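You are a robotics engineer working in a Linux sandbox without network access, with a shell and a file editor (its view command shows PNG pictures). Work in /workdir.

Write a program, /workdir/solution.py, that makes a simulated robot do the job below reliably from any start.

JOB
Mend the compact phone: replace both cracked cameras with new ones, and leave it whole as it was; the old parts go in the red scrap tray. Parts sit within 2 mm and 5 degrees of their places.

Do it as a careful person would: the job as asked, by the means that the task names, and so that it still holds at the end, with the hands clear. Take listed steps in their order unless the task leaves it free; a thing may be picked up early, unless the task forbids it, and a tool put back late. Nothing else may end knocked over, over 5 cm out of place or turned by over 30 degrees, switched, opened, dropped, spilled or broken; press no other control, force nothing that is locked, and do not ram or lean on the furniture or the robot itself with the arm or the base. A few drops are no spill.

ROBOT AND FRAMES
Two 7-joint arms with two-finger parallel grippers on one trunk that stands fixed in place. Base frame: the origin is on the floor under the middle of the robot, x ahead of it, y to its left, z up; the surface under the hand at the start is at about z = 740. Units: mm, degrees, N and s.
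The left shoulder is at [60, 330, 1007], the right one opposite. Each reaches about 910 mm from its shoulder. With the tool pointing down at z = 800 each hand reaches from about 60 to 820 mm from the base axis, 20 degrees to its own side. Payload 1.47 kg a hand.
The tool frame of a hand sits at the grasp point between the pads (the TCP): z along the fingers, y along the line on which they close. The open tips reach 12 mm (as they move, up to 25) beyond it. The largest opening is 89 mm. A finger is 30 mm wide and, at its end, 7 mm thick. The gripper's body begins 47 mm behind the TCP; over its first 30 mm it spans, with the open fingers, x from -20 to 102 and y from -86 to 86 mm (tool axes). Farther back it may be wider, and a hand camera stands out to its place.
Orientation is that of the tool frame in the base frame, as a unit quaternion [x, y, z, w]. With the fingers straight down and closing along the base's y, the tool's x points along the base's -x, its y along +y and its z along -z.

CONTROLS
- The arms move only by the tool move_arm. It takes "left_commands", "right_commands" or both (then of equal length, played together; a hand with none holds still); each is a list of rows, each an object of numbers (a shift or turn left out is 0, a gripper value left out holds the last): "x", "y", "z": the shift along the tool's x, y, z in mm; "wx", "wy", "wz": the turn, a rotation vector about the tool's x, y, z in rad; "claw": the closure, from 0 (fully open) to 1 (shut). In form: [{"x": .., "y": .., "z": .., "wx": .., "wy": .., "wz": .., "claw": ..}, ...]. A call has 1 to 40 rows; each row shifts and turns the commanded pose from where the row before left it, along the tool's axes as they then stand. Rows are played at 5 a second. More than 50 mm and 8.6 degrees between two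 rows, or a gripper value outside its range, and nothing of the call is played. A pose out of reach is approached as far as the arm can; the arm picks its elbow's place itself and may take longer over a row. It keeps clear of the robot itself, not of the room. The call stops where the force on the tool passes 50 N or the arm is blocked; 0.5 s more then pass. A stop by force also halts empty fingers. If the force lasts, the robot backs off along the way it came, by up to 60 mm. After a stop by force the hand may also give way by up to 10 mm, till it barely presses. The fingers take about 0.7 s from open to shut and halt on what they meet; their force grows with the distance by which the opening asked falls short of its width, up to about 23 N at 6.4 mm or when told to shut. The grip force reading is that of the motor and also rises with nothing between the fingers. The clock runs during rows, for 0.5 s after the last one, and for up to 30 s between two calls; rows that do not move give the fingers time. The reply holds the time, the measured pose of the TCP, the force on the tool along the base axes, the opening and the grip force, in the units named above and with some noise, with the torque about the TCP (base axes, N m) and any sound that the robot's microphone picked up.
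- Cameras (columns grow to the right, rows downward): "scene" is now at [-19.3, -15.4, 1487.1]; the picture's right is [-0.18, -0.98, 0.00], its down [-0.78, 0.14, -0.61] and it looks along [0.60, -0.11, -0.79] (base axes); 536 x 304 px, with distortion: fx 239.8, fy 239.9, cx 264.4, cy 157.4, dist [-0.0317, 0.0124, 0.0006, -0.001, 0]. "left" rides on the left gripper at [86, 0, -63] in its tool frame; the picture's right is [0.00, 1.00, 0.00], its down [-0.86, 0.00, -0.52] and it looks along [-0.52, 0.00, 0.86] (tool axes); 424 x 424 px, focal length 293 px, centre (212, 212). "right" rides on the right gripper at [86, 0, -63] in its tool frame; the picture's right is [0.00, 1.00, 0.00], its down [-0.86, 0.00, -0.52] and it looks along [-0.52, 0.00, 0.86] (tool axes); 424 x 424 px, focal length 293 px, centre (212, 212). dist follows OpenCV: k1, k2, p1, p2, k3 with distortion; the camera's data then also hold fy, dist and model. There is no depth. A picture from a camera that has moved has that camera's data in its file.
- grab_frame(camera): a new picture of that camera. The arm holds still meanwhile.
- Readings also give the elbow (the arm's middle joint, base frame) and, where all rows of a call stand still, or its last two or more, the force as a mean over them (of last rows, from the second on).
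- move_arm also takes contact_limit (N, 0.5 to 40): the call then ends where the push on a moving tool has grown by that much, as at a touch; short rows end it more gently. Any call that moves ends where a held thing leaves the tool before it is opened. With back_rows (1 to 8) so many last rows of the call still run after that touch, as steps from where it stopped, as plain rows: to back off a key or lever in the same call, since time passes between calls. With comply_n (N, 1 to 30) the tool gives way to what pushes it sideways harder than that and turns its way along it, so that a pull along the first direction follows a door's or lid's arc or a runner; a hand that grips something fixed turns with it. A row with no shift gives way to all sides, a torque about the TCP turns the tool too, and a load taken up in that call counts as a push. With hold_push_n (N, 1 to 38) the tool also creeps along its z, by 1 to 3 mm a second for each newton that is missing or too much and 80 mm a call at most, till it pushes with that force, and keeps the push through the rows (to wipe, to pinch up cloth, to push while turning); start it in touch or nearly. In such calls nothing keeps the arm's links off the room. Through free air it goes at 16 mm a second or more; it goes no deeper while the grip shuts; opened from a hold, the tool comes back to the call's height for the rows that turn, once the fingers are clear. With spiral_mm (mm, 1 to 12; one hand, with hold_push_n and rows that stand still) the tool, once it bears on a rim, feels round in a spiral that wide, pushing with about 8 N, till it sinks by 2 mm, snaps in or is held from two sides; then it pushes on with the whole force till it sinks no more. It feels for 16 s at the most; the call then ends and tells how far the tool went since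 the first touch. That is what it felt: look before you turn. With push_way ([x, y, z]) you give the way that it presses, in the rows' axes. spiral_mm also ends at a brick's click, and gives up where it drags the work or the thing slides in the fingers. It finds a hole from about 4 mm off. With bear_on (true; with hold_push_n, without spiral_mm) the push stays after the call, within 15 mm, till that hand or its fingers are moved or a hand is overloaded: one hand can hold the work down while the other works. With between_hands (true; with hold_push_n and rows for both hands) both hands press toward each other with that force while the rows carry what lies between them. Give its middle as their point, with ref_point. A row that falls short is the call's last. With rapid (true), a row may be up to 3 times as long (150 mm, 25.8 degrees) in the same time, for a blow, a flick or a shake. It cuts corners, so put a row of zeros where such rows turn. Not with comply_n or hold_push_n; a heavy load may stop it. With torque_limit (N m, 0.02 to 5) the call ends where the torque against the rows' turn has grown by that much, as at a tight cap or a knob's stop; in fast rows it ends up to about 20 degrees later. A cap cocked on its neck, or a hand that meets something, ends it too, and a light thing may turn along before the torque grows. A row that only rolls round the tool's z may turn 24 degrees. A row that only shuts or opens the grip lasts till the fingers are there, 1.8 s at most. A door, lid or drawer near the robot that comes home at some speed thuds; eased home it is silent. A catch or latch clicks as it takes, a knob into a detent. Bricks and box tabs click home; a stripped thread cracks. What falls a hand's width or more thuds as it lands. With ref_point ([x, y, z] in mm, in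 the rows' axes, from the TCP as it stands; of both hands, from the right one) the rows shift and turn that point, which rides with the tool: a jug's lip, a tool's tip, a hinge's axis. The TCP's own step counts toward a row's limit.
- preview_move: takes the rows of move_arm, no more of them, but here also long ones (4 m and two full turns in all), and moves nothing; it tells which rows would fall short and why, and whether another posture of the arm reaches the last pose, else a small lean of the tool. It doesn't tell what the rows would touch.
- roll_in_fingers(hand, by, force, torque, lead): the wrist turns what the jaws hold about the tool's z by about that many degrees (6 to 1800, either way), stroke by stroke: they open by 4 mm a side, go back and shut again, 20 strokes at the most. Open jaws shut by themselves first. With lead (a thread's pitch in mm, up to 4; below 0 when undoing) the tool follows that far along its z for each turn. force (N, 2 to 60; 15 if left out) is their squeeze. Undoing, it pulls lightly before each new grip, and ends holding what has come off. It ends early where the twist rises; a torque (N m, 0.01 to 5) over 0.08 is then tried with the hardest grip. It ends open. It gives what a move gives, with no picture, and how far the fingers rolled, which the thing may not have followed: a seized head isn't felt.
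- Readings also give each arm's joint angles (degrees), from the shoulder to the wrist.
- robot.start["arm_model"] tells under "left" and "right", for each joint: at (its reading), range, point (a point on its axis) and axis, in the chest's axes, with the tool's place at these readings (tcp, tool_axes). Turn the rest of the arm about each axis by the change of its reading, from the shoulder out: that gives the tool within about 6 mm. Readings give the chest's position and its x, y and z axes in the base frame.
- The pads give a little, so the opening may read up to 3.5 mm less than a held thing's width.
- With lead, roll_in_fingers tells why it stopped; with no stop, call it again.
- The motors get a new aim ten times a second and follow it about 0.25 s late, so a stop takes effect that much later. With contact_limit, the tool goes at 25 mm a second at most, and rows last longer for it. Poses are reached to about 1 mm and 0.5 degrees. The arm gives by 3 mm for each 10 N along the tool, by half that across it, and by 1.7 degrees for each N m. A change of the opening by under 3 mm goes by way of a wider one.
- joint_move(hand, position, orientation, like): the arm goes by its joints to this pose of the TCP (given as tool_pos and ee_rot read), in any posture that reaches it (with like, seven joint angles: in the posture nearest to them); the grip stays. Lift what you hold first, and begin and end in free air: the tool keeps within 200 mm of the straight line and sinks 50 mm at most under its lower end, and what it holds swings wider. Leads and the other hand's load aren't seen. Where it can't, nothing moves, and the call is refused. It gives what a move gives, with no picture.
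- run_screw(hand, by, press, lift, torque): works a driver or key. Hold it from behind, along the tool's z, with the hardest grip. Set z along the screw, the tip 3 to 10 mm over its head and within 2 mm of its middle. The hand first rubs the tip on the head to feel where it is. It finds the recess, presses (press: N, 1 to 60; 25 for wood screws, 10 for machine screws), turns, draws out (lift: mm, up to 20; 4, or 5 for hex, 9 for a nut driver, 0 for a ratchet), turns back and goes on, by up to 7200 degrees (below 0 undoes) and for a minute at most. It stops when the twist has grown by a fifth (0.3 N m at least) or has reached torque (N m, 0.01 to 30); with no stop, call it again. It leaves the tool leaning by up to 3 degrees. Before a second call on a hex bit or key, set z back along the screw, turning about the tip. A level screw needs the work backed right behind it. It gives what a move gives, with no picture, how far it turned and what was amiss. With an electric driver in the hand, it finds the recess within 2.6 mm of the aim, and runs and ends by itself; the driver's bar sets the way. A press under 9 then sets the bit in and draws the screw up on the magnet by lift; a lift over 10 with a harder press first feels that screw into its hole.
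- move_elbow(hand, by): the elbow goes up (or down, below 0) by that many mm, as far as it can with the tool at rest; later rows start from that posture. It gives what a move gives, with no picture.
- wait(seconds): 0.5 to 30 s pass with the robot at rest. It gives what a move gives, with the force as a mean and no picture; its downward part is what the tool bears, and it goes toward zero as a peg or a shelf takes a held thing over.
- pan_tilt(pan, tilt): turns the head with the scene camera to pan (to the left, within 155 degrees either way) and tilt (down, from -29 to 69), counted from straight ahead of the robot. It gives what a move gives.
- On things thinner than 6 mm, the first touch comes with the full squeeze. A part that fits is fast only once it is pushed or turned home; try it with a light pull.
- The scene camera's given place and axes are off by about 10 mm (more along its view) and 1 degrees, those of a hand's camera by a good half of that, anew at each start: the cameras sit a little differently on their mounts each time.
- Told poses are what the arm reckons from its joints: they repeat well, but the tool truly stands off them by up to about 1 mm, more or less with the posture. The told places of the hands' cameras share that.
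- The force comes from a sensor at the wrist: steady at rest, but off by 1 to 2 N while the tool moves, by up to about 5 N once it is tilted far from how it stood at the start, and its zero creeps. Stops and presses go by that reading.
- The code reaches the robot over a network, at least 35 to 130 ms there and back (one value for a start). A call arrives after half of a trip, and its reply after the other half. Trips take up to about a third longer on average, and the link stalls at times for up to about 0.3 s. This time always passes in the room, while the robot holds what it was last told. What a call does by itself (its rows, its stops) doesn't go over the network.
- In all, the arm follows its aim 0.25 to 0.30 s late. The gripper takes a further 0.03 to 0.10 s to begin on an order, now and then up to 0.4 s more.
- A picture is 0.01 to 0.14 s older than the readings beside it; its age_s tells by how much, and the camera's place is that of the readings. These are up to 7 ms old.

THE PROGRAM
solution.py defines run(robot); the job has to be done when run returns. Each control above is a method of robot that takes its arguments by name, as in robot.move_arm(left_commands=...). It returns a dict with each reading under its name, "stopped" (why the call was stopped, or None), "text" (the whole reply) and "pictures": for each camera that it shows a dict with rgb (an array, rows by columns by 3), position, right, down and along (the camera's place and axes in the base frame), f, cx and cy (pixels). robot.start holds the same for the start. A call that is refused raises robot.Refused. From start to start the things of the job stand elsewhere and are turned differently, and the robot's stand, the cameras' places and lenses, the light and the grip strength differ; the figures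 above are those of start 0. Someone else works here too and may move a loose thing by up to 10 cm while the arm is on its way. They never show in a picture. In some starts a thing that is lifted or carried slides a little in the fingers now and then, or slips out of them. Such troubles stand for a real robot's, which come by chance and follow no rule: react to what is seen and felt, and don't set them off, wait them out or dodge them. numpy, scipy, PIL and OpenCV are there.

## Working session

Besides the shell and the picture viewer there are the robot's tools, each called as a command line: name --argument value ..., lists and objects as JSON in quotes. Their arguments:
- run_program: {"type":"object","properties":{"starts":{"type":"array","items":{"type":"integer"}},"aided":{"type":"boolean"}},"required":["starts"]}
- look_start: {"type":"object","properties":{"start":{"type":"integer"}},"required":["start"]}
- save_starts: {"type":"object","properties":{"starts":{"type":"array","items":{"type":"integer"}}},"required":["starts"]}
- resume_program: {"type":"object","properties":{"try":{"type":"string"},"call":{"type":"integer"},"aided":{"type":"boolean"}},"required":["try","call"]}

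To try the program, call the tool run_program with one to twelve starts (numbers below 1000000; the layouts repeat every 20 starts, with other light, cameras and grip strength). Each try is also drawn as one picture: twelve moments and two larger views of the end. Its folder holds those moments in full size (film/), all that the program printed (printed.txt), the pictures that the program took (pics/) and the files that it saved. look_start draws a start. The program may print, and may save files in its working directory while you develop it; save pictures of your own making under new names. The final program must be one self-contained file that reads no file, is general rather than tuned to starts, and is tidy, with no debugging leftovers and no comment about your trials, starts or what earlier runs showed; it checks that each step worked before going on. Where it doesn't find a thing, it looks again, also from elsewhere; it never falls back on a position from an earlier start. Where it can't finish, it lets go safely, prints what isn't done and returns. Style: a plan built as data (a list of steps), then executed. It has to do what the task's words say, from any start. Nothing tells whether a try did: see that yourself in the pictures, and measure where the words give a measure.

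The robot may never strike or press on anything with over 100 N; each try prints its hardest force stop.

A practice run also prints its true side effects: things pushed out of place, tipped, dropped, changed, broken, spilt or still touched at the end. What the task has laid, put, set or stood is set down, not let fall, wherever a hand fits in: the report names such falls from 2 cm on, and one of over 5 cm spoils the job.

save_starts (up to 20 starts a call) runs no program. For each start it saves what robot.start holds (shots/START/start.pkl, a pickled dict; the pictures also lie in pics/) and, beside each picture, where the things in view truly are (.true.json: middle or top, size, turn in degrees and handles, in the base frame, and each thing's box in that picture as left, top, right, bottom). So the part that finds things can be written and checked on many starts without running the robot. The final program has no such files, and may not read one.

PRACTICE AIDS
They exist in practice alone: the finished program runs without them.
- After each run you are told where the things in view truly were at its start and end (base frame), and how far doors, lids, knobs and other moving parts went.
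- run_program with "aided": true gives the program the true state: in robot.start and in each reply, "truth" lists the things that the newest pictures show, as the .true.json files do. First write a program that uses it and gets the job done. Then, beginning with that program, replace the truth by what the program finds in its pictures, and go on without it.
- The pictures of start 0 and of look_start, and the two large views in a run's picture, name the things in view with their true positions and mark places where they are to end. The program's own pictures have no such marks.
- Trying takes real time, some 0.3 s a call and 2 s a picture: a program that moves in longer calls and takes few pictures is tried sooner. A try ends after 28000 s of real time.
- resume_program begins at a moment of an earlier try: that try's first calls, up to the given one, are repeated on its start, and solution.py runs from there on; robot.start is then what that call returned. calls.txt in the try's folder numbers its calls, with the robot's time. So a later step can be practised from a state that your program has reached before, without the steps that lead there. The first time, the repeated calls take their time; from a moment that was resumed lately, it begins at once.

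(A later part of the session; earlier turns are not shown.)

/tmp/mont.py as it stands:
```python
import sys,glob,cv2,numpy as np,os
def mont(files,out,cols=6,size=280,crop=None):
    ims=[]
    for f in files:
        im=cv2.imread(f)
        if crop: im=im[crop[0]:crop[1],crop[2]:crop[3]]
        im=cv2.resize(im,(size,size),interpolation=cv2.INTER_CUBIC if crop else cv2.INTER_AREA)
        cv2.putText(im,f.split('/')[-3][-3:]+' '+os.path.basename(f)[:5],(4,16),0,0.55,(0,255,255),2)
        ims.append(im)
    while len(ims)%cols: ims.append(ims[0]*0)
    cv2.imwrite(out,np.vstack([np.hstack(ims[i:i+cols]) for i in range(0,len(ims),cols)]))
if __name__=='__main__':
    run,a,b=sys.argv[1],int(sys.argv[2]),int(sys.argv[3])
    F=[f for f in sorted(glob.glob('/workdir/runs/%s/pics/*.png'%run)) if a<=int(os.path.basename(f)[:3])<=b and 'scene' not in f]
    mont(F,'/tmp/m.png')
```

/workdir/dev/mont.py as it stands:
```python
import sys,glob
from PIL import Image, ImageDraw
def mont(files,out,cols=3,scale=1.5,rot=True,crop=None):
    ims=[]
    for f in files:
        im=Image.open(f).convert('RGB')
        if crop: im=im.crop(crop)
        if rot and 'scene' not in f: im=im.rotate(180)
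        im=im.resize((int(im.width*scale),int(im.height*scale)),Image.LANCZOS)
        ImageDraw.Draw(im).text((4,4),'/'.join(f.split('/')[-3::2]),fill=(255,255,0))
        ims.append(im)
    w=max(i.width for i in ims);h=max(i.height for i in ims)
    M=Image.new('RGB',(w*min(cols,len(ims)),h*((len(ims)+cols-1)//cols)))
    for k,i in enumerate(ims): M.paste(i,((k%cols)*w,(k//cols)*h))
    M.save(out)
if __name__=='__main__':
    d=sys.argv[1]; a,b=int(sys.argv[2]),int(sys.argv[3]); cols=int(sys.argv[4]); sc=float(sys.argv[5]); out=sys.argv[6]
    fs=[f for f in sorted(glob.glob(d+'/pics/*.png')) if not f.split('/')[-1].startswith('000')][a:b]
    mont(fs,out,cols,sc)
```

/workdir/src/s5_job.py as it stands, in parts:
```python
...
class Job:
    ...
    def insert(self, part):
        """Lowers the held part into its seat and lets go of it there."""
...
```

View /tmp/m.png

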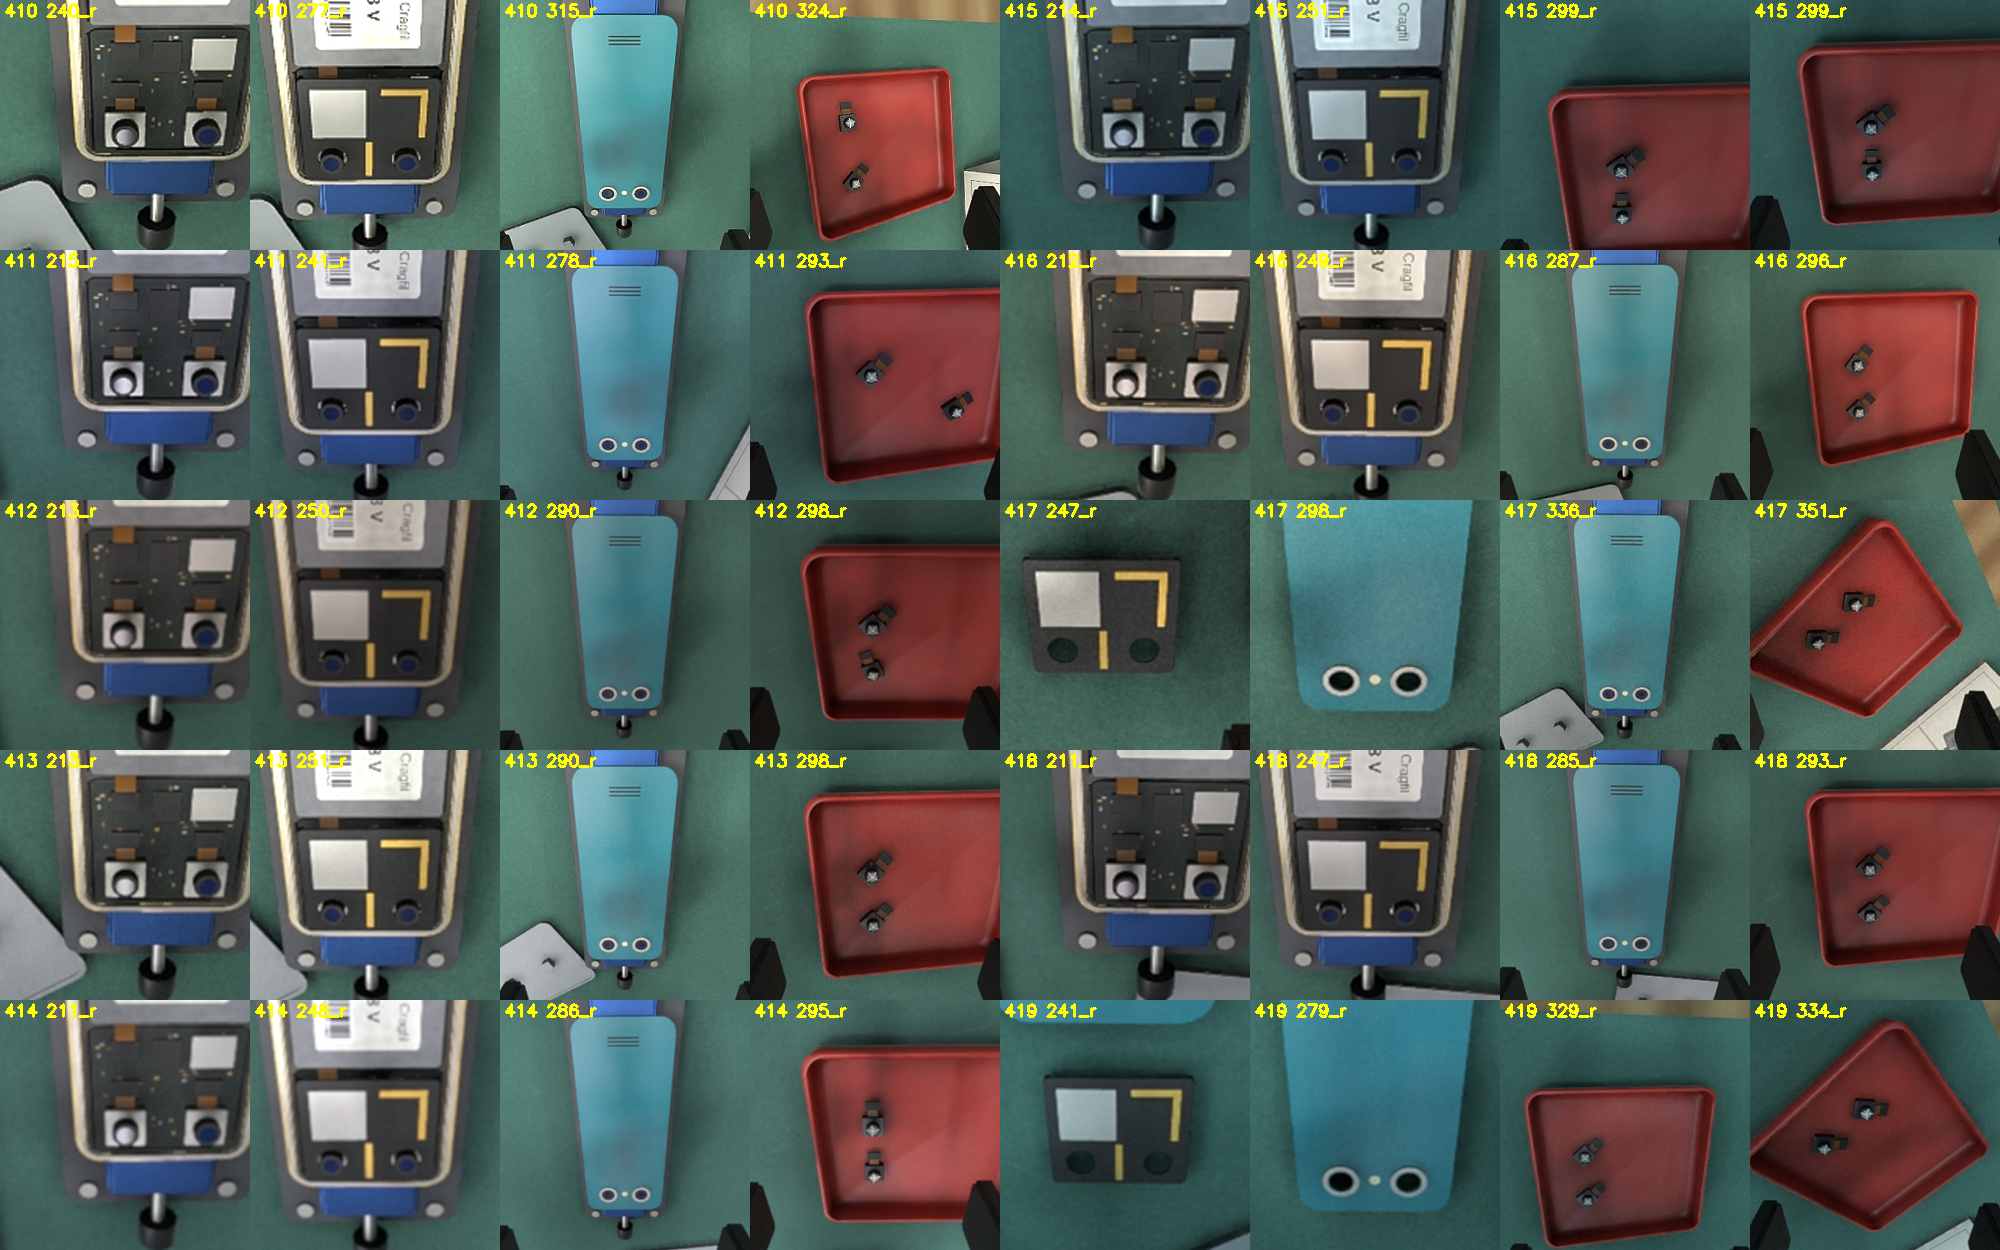

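```bash
cd /workdir; ls runs/057_start411/pics/*.png | xargs -n1 basename | sed 's/.png//; s/_right/r/; s/_left/l/' | tr '\n' ' '; ls runs/057_start415/pics/*.png | xargs -n1 basename | sed 's/.png//; s/_right/r/; s/_left/l/' | tail -8| tr '\n' ' '; python3 - <<'E'
import sys,glob,os; sys.path.insert(0,'/tmp')
from mont import mont
def P(s,*ids): return ['/workdir/runs/057_start%d/pics/%03d_right.png'%(s,i) for i in ids]
def R(s,a,b): return [f for f in sorted(glob.glob('/workdir/runs/057_start%d/pics/*_right.png'%s)) if a<=int(os.path.basename(f)[:3])<=b]
F=P(417,214,221,230,247,261,266,296,336)+P(419,184,195,204,209,220,238,277,319)+R(415,280,291)[-1:]+R(411,110,114)[:1]+R(411,138,142)[:1]+R(411,279,300)
mont(F,'/tmp/m.png',cols=7,size=285)
E
```

```text
000l 000r 000_scene 005r 008r 010r 012r 015r 017r 020r 022r 025r 027r 030r 032r 035r 037r 041r 057r 059r 061r 065r 081r 083r 086r 088r 091r 094r 104r 112r 114r 117r 119r 122r 132r 140r 142r 145r 148r 159r 167r 178r 180r 182r 185r 196r 204r 215r 217r 219r 222r 233r 241r 243r 245r 248r 259r 267r 278r 281r 283r 285r 287r 289r 291r 293r 258r 269r 277r 290r 292r 295r 297r 299r 
```

View /tmp/m.png

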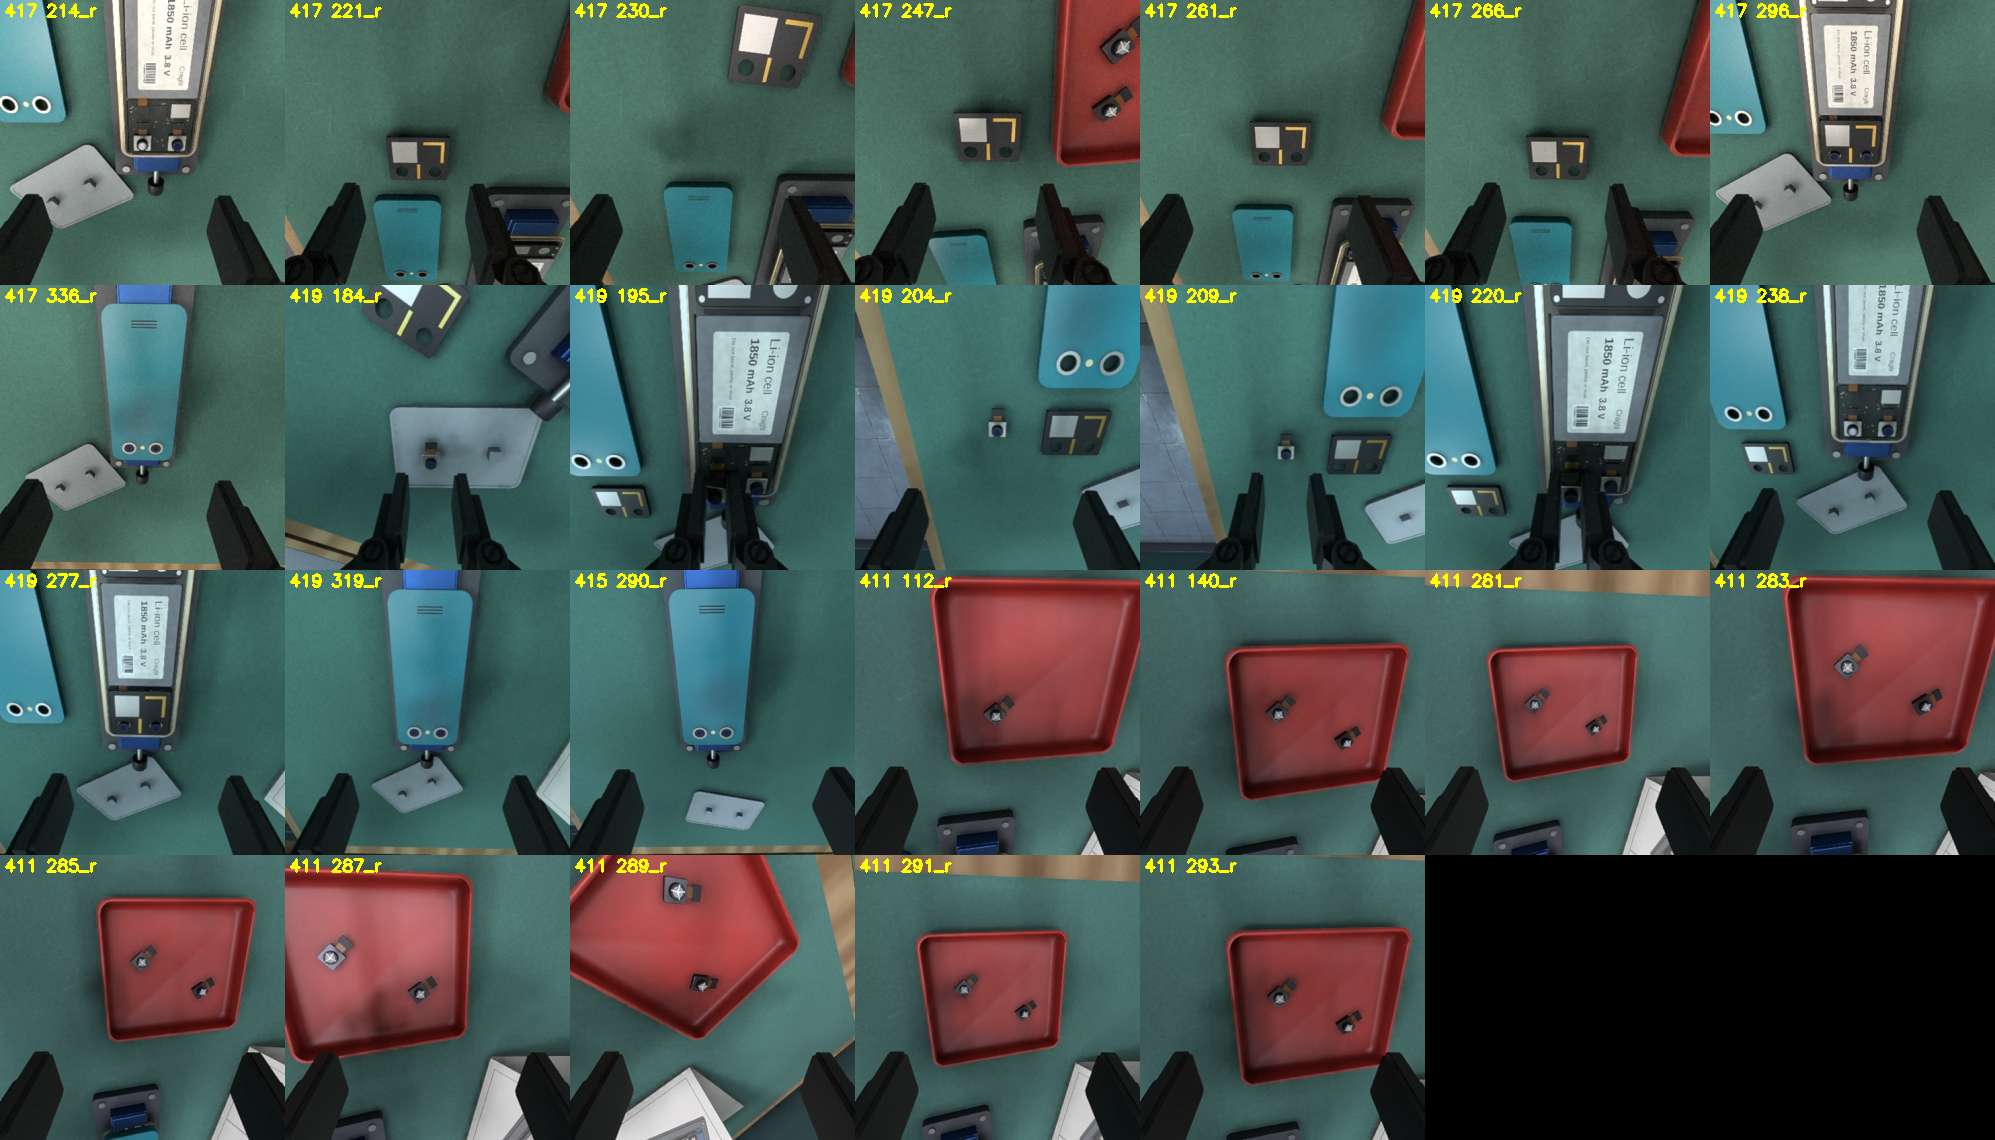

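```bash
cd /workdir; cmp solution.py bak/final_055.py && echo "solution.py is the tried file"; grep -n "^import\|^from" solution.py; grep -n -i "open(\|pickle\|truth\|debug\|trial\|start [0-9]\|TODO" solution.py; grep -n "#" solution.py | grep -v -- "-----"
```

```text
solution.py is the tried file
7:import re
8:from contextlib import suppress
9:from dataclasses import dataclass
10:from functools import lru_cache
11:from itertools import product
13:import cv2
14:import numpy as np
15:from numpy.linalg import inv, norm
16:from scipy import fft
17:from scipy.spatial.transform import Rotation
166:# Each has its origin at its foot. In the phone, -y is the end with the cameras.
171:TABLE = 740.3  # until it is measured
476:TRAVEL, CLEARANCE = 66.0, 39.0  # of the TCP and of its load over the table: clear of the phone, yet low
678:LYING = [3, 3, 0.3, 0.05, 0.05, 5]  # how far a pose may be off its guess: shifts, then turns
680:FLOORS = (0, BOARD_TOP, 8, POST_TOP, 15, 21, 26, 30.6)  # what a part may lie on, over the table
681:LIKELY, CONVINCING, CERTAIN, BEYOND_DOUBT = 0.44, 0.6, 0.68, 0.76  # ratings of a fit
682:UNCALIBRATED = 0.48  # the rating that convinces while the camera's mount is known only roughly
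683:WORKPLACE = np.array([620, 0, TABLE])  # the middle of the table's part that the arms reach
691:    pose: np.ndarray = None  # where it was last seen
692:    doubtful: bool = False  # it has to be measured from two sides
693:    fallen: bool = False  # it has slipped out of the fingers
698:    seat: tuple = None  # of its origin, in the phone
699:    grip: tuple = None  # of the TCP, in the part
701:    room: float = 0  # by which the fingers may open wider than that in the phone
702:    button: tuple = None  # where it is pressed home
703:    fast: bool = False  # snapped into the phone, to stay there
809:        self.arm, self.fitter = self.left, self.right  # the arm at work, and the one that fits the parts
1117:        self.freed += self.seated(part, 5)  # generous, as the two arms measure a little differently
1280:            arm.move(raised(stance_pose(arm.aim), 1.2))  # so that the opening fingers do not drag the tray
```

View /workdir/runs/057_start419/film.png

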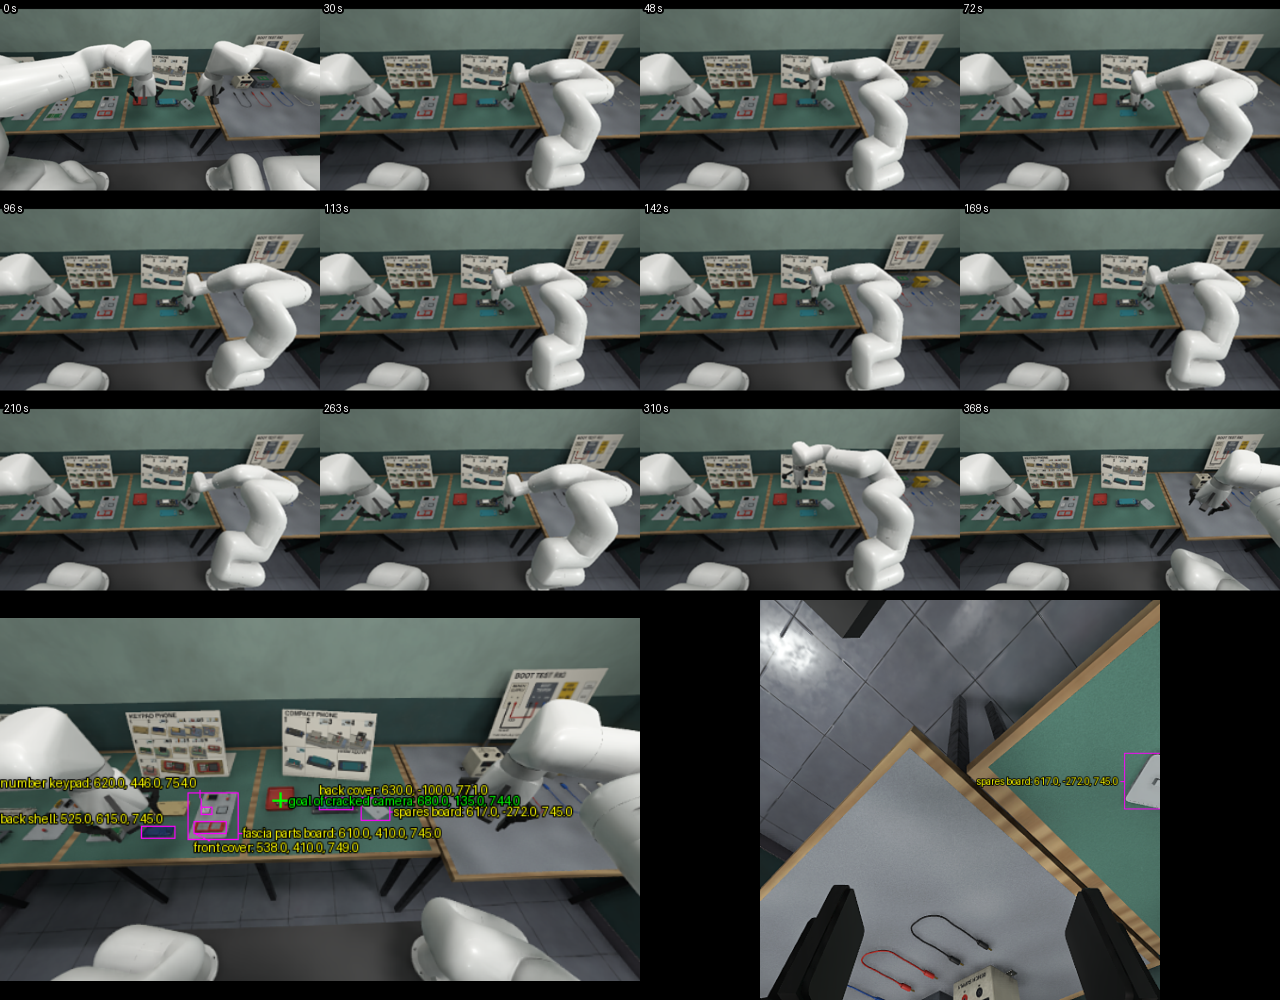

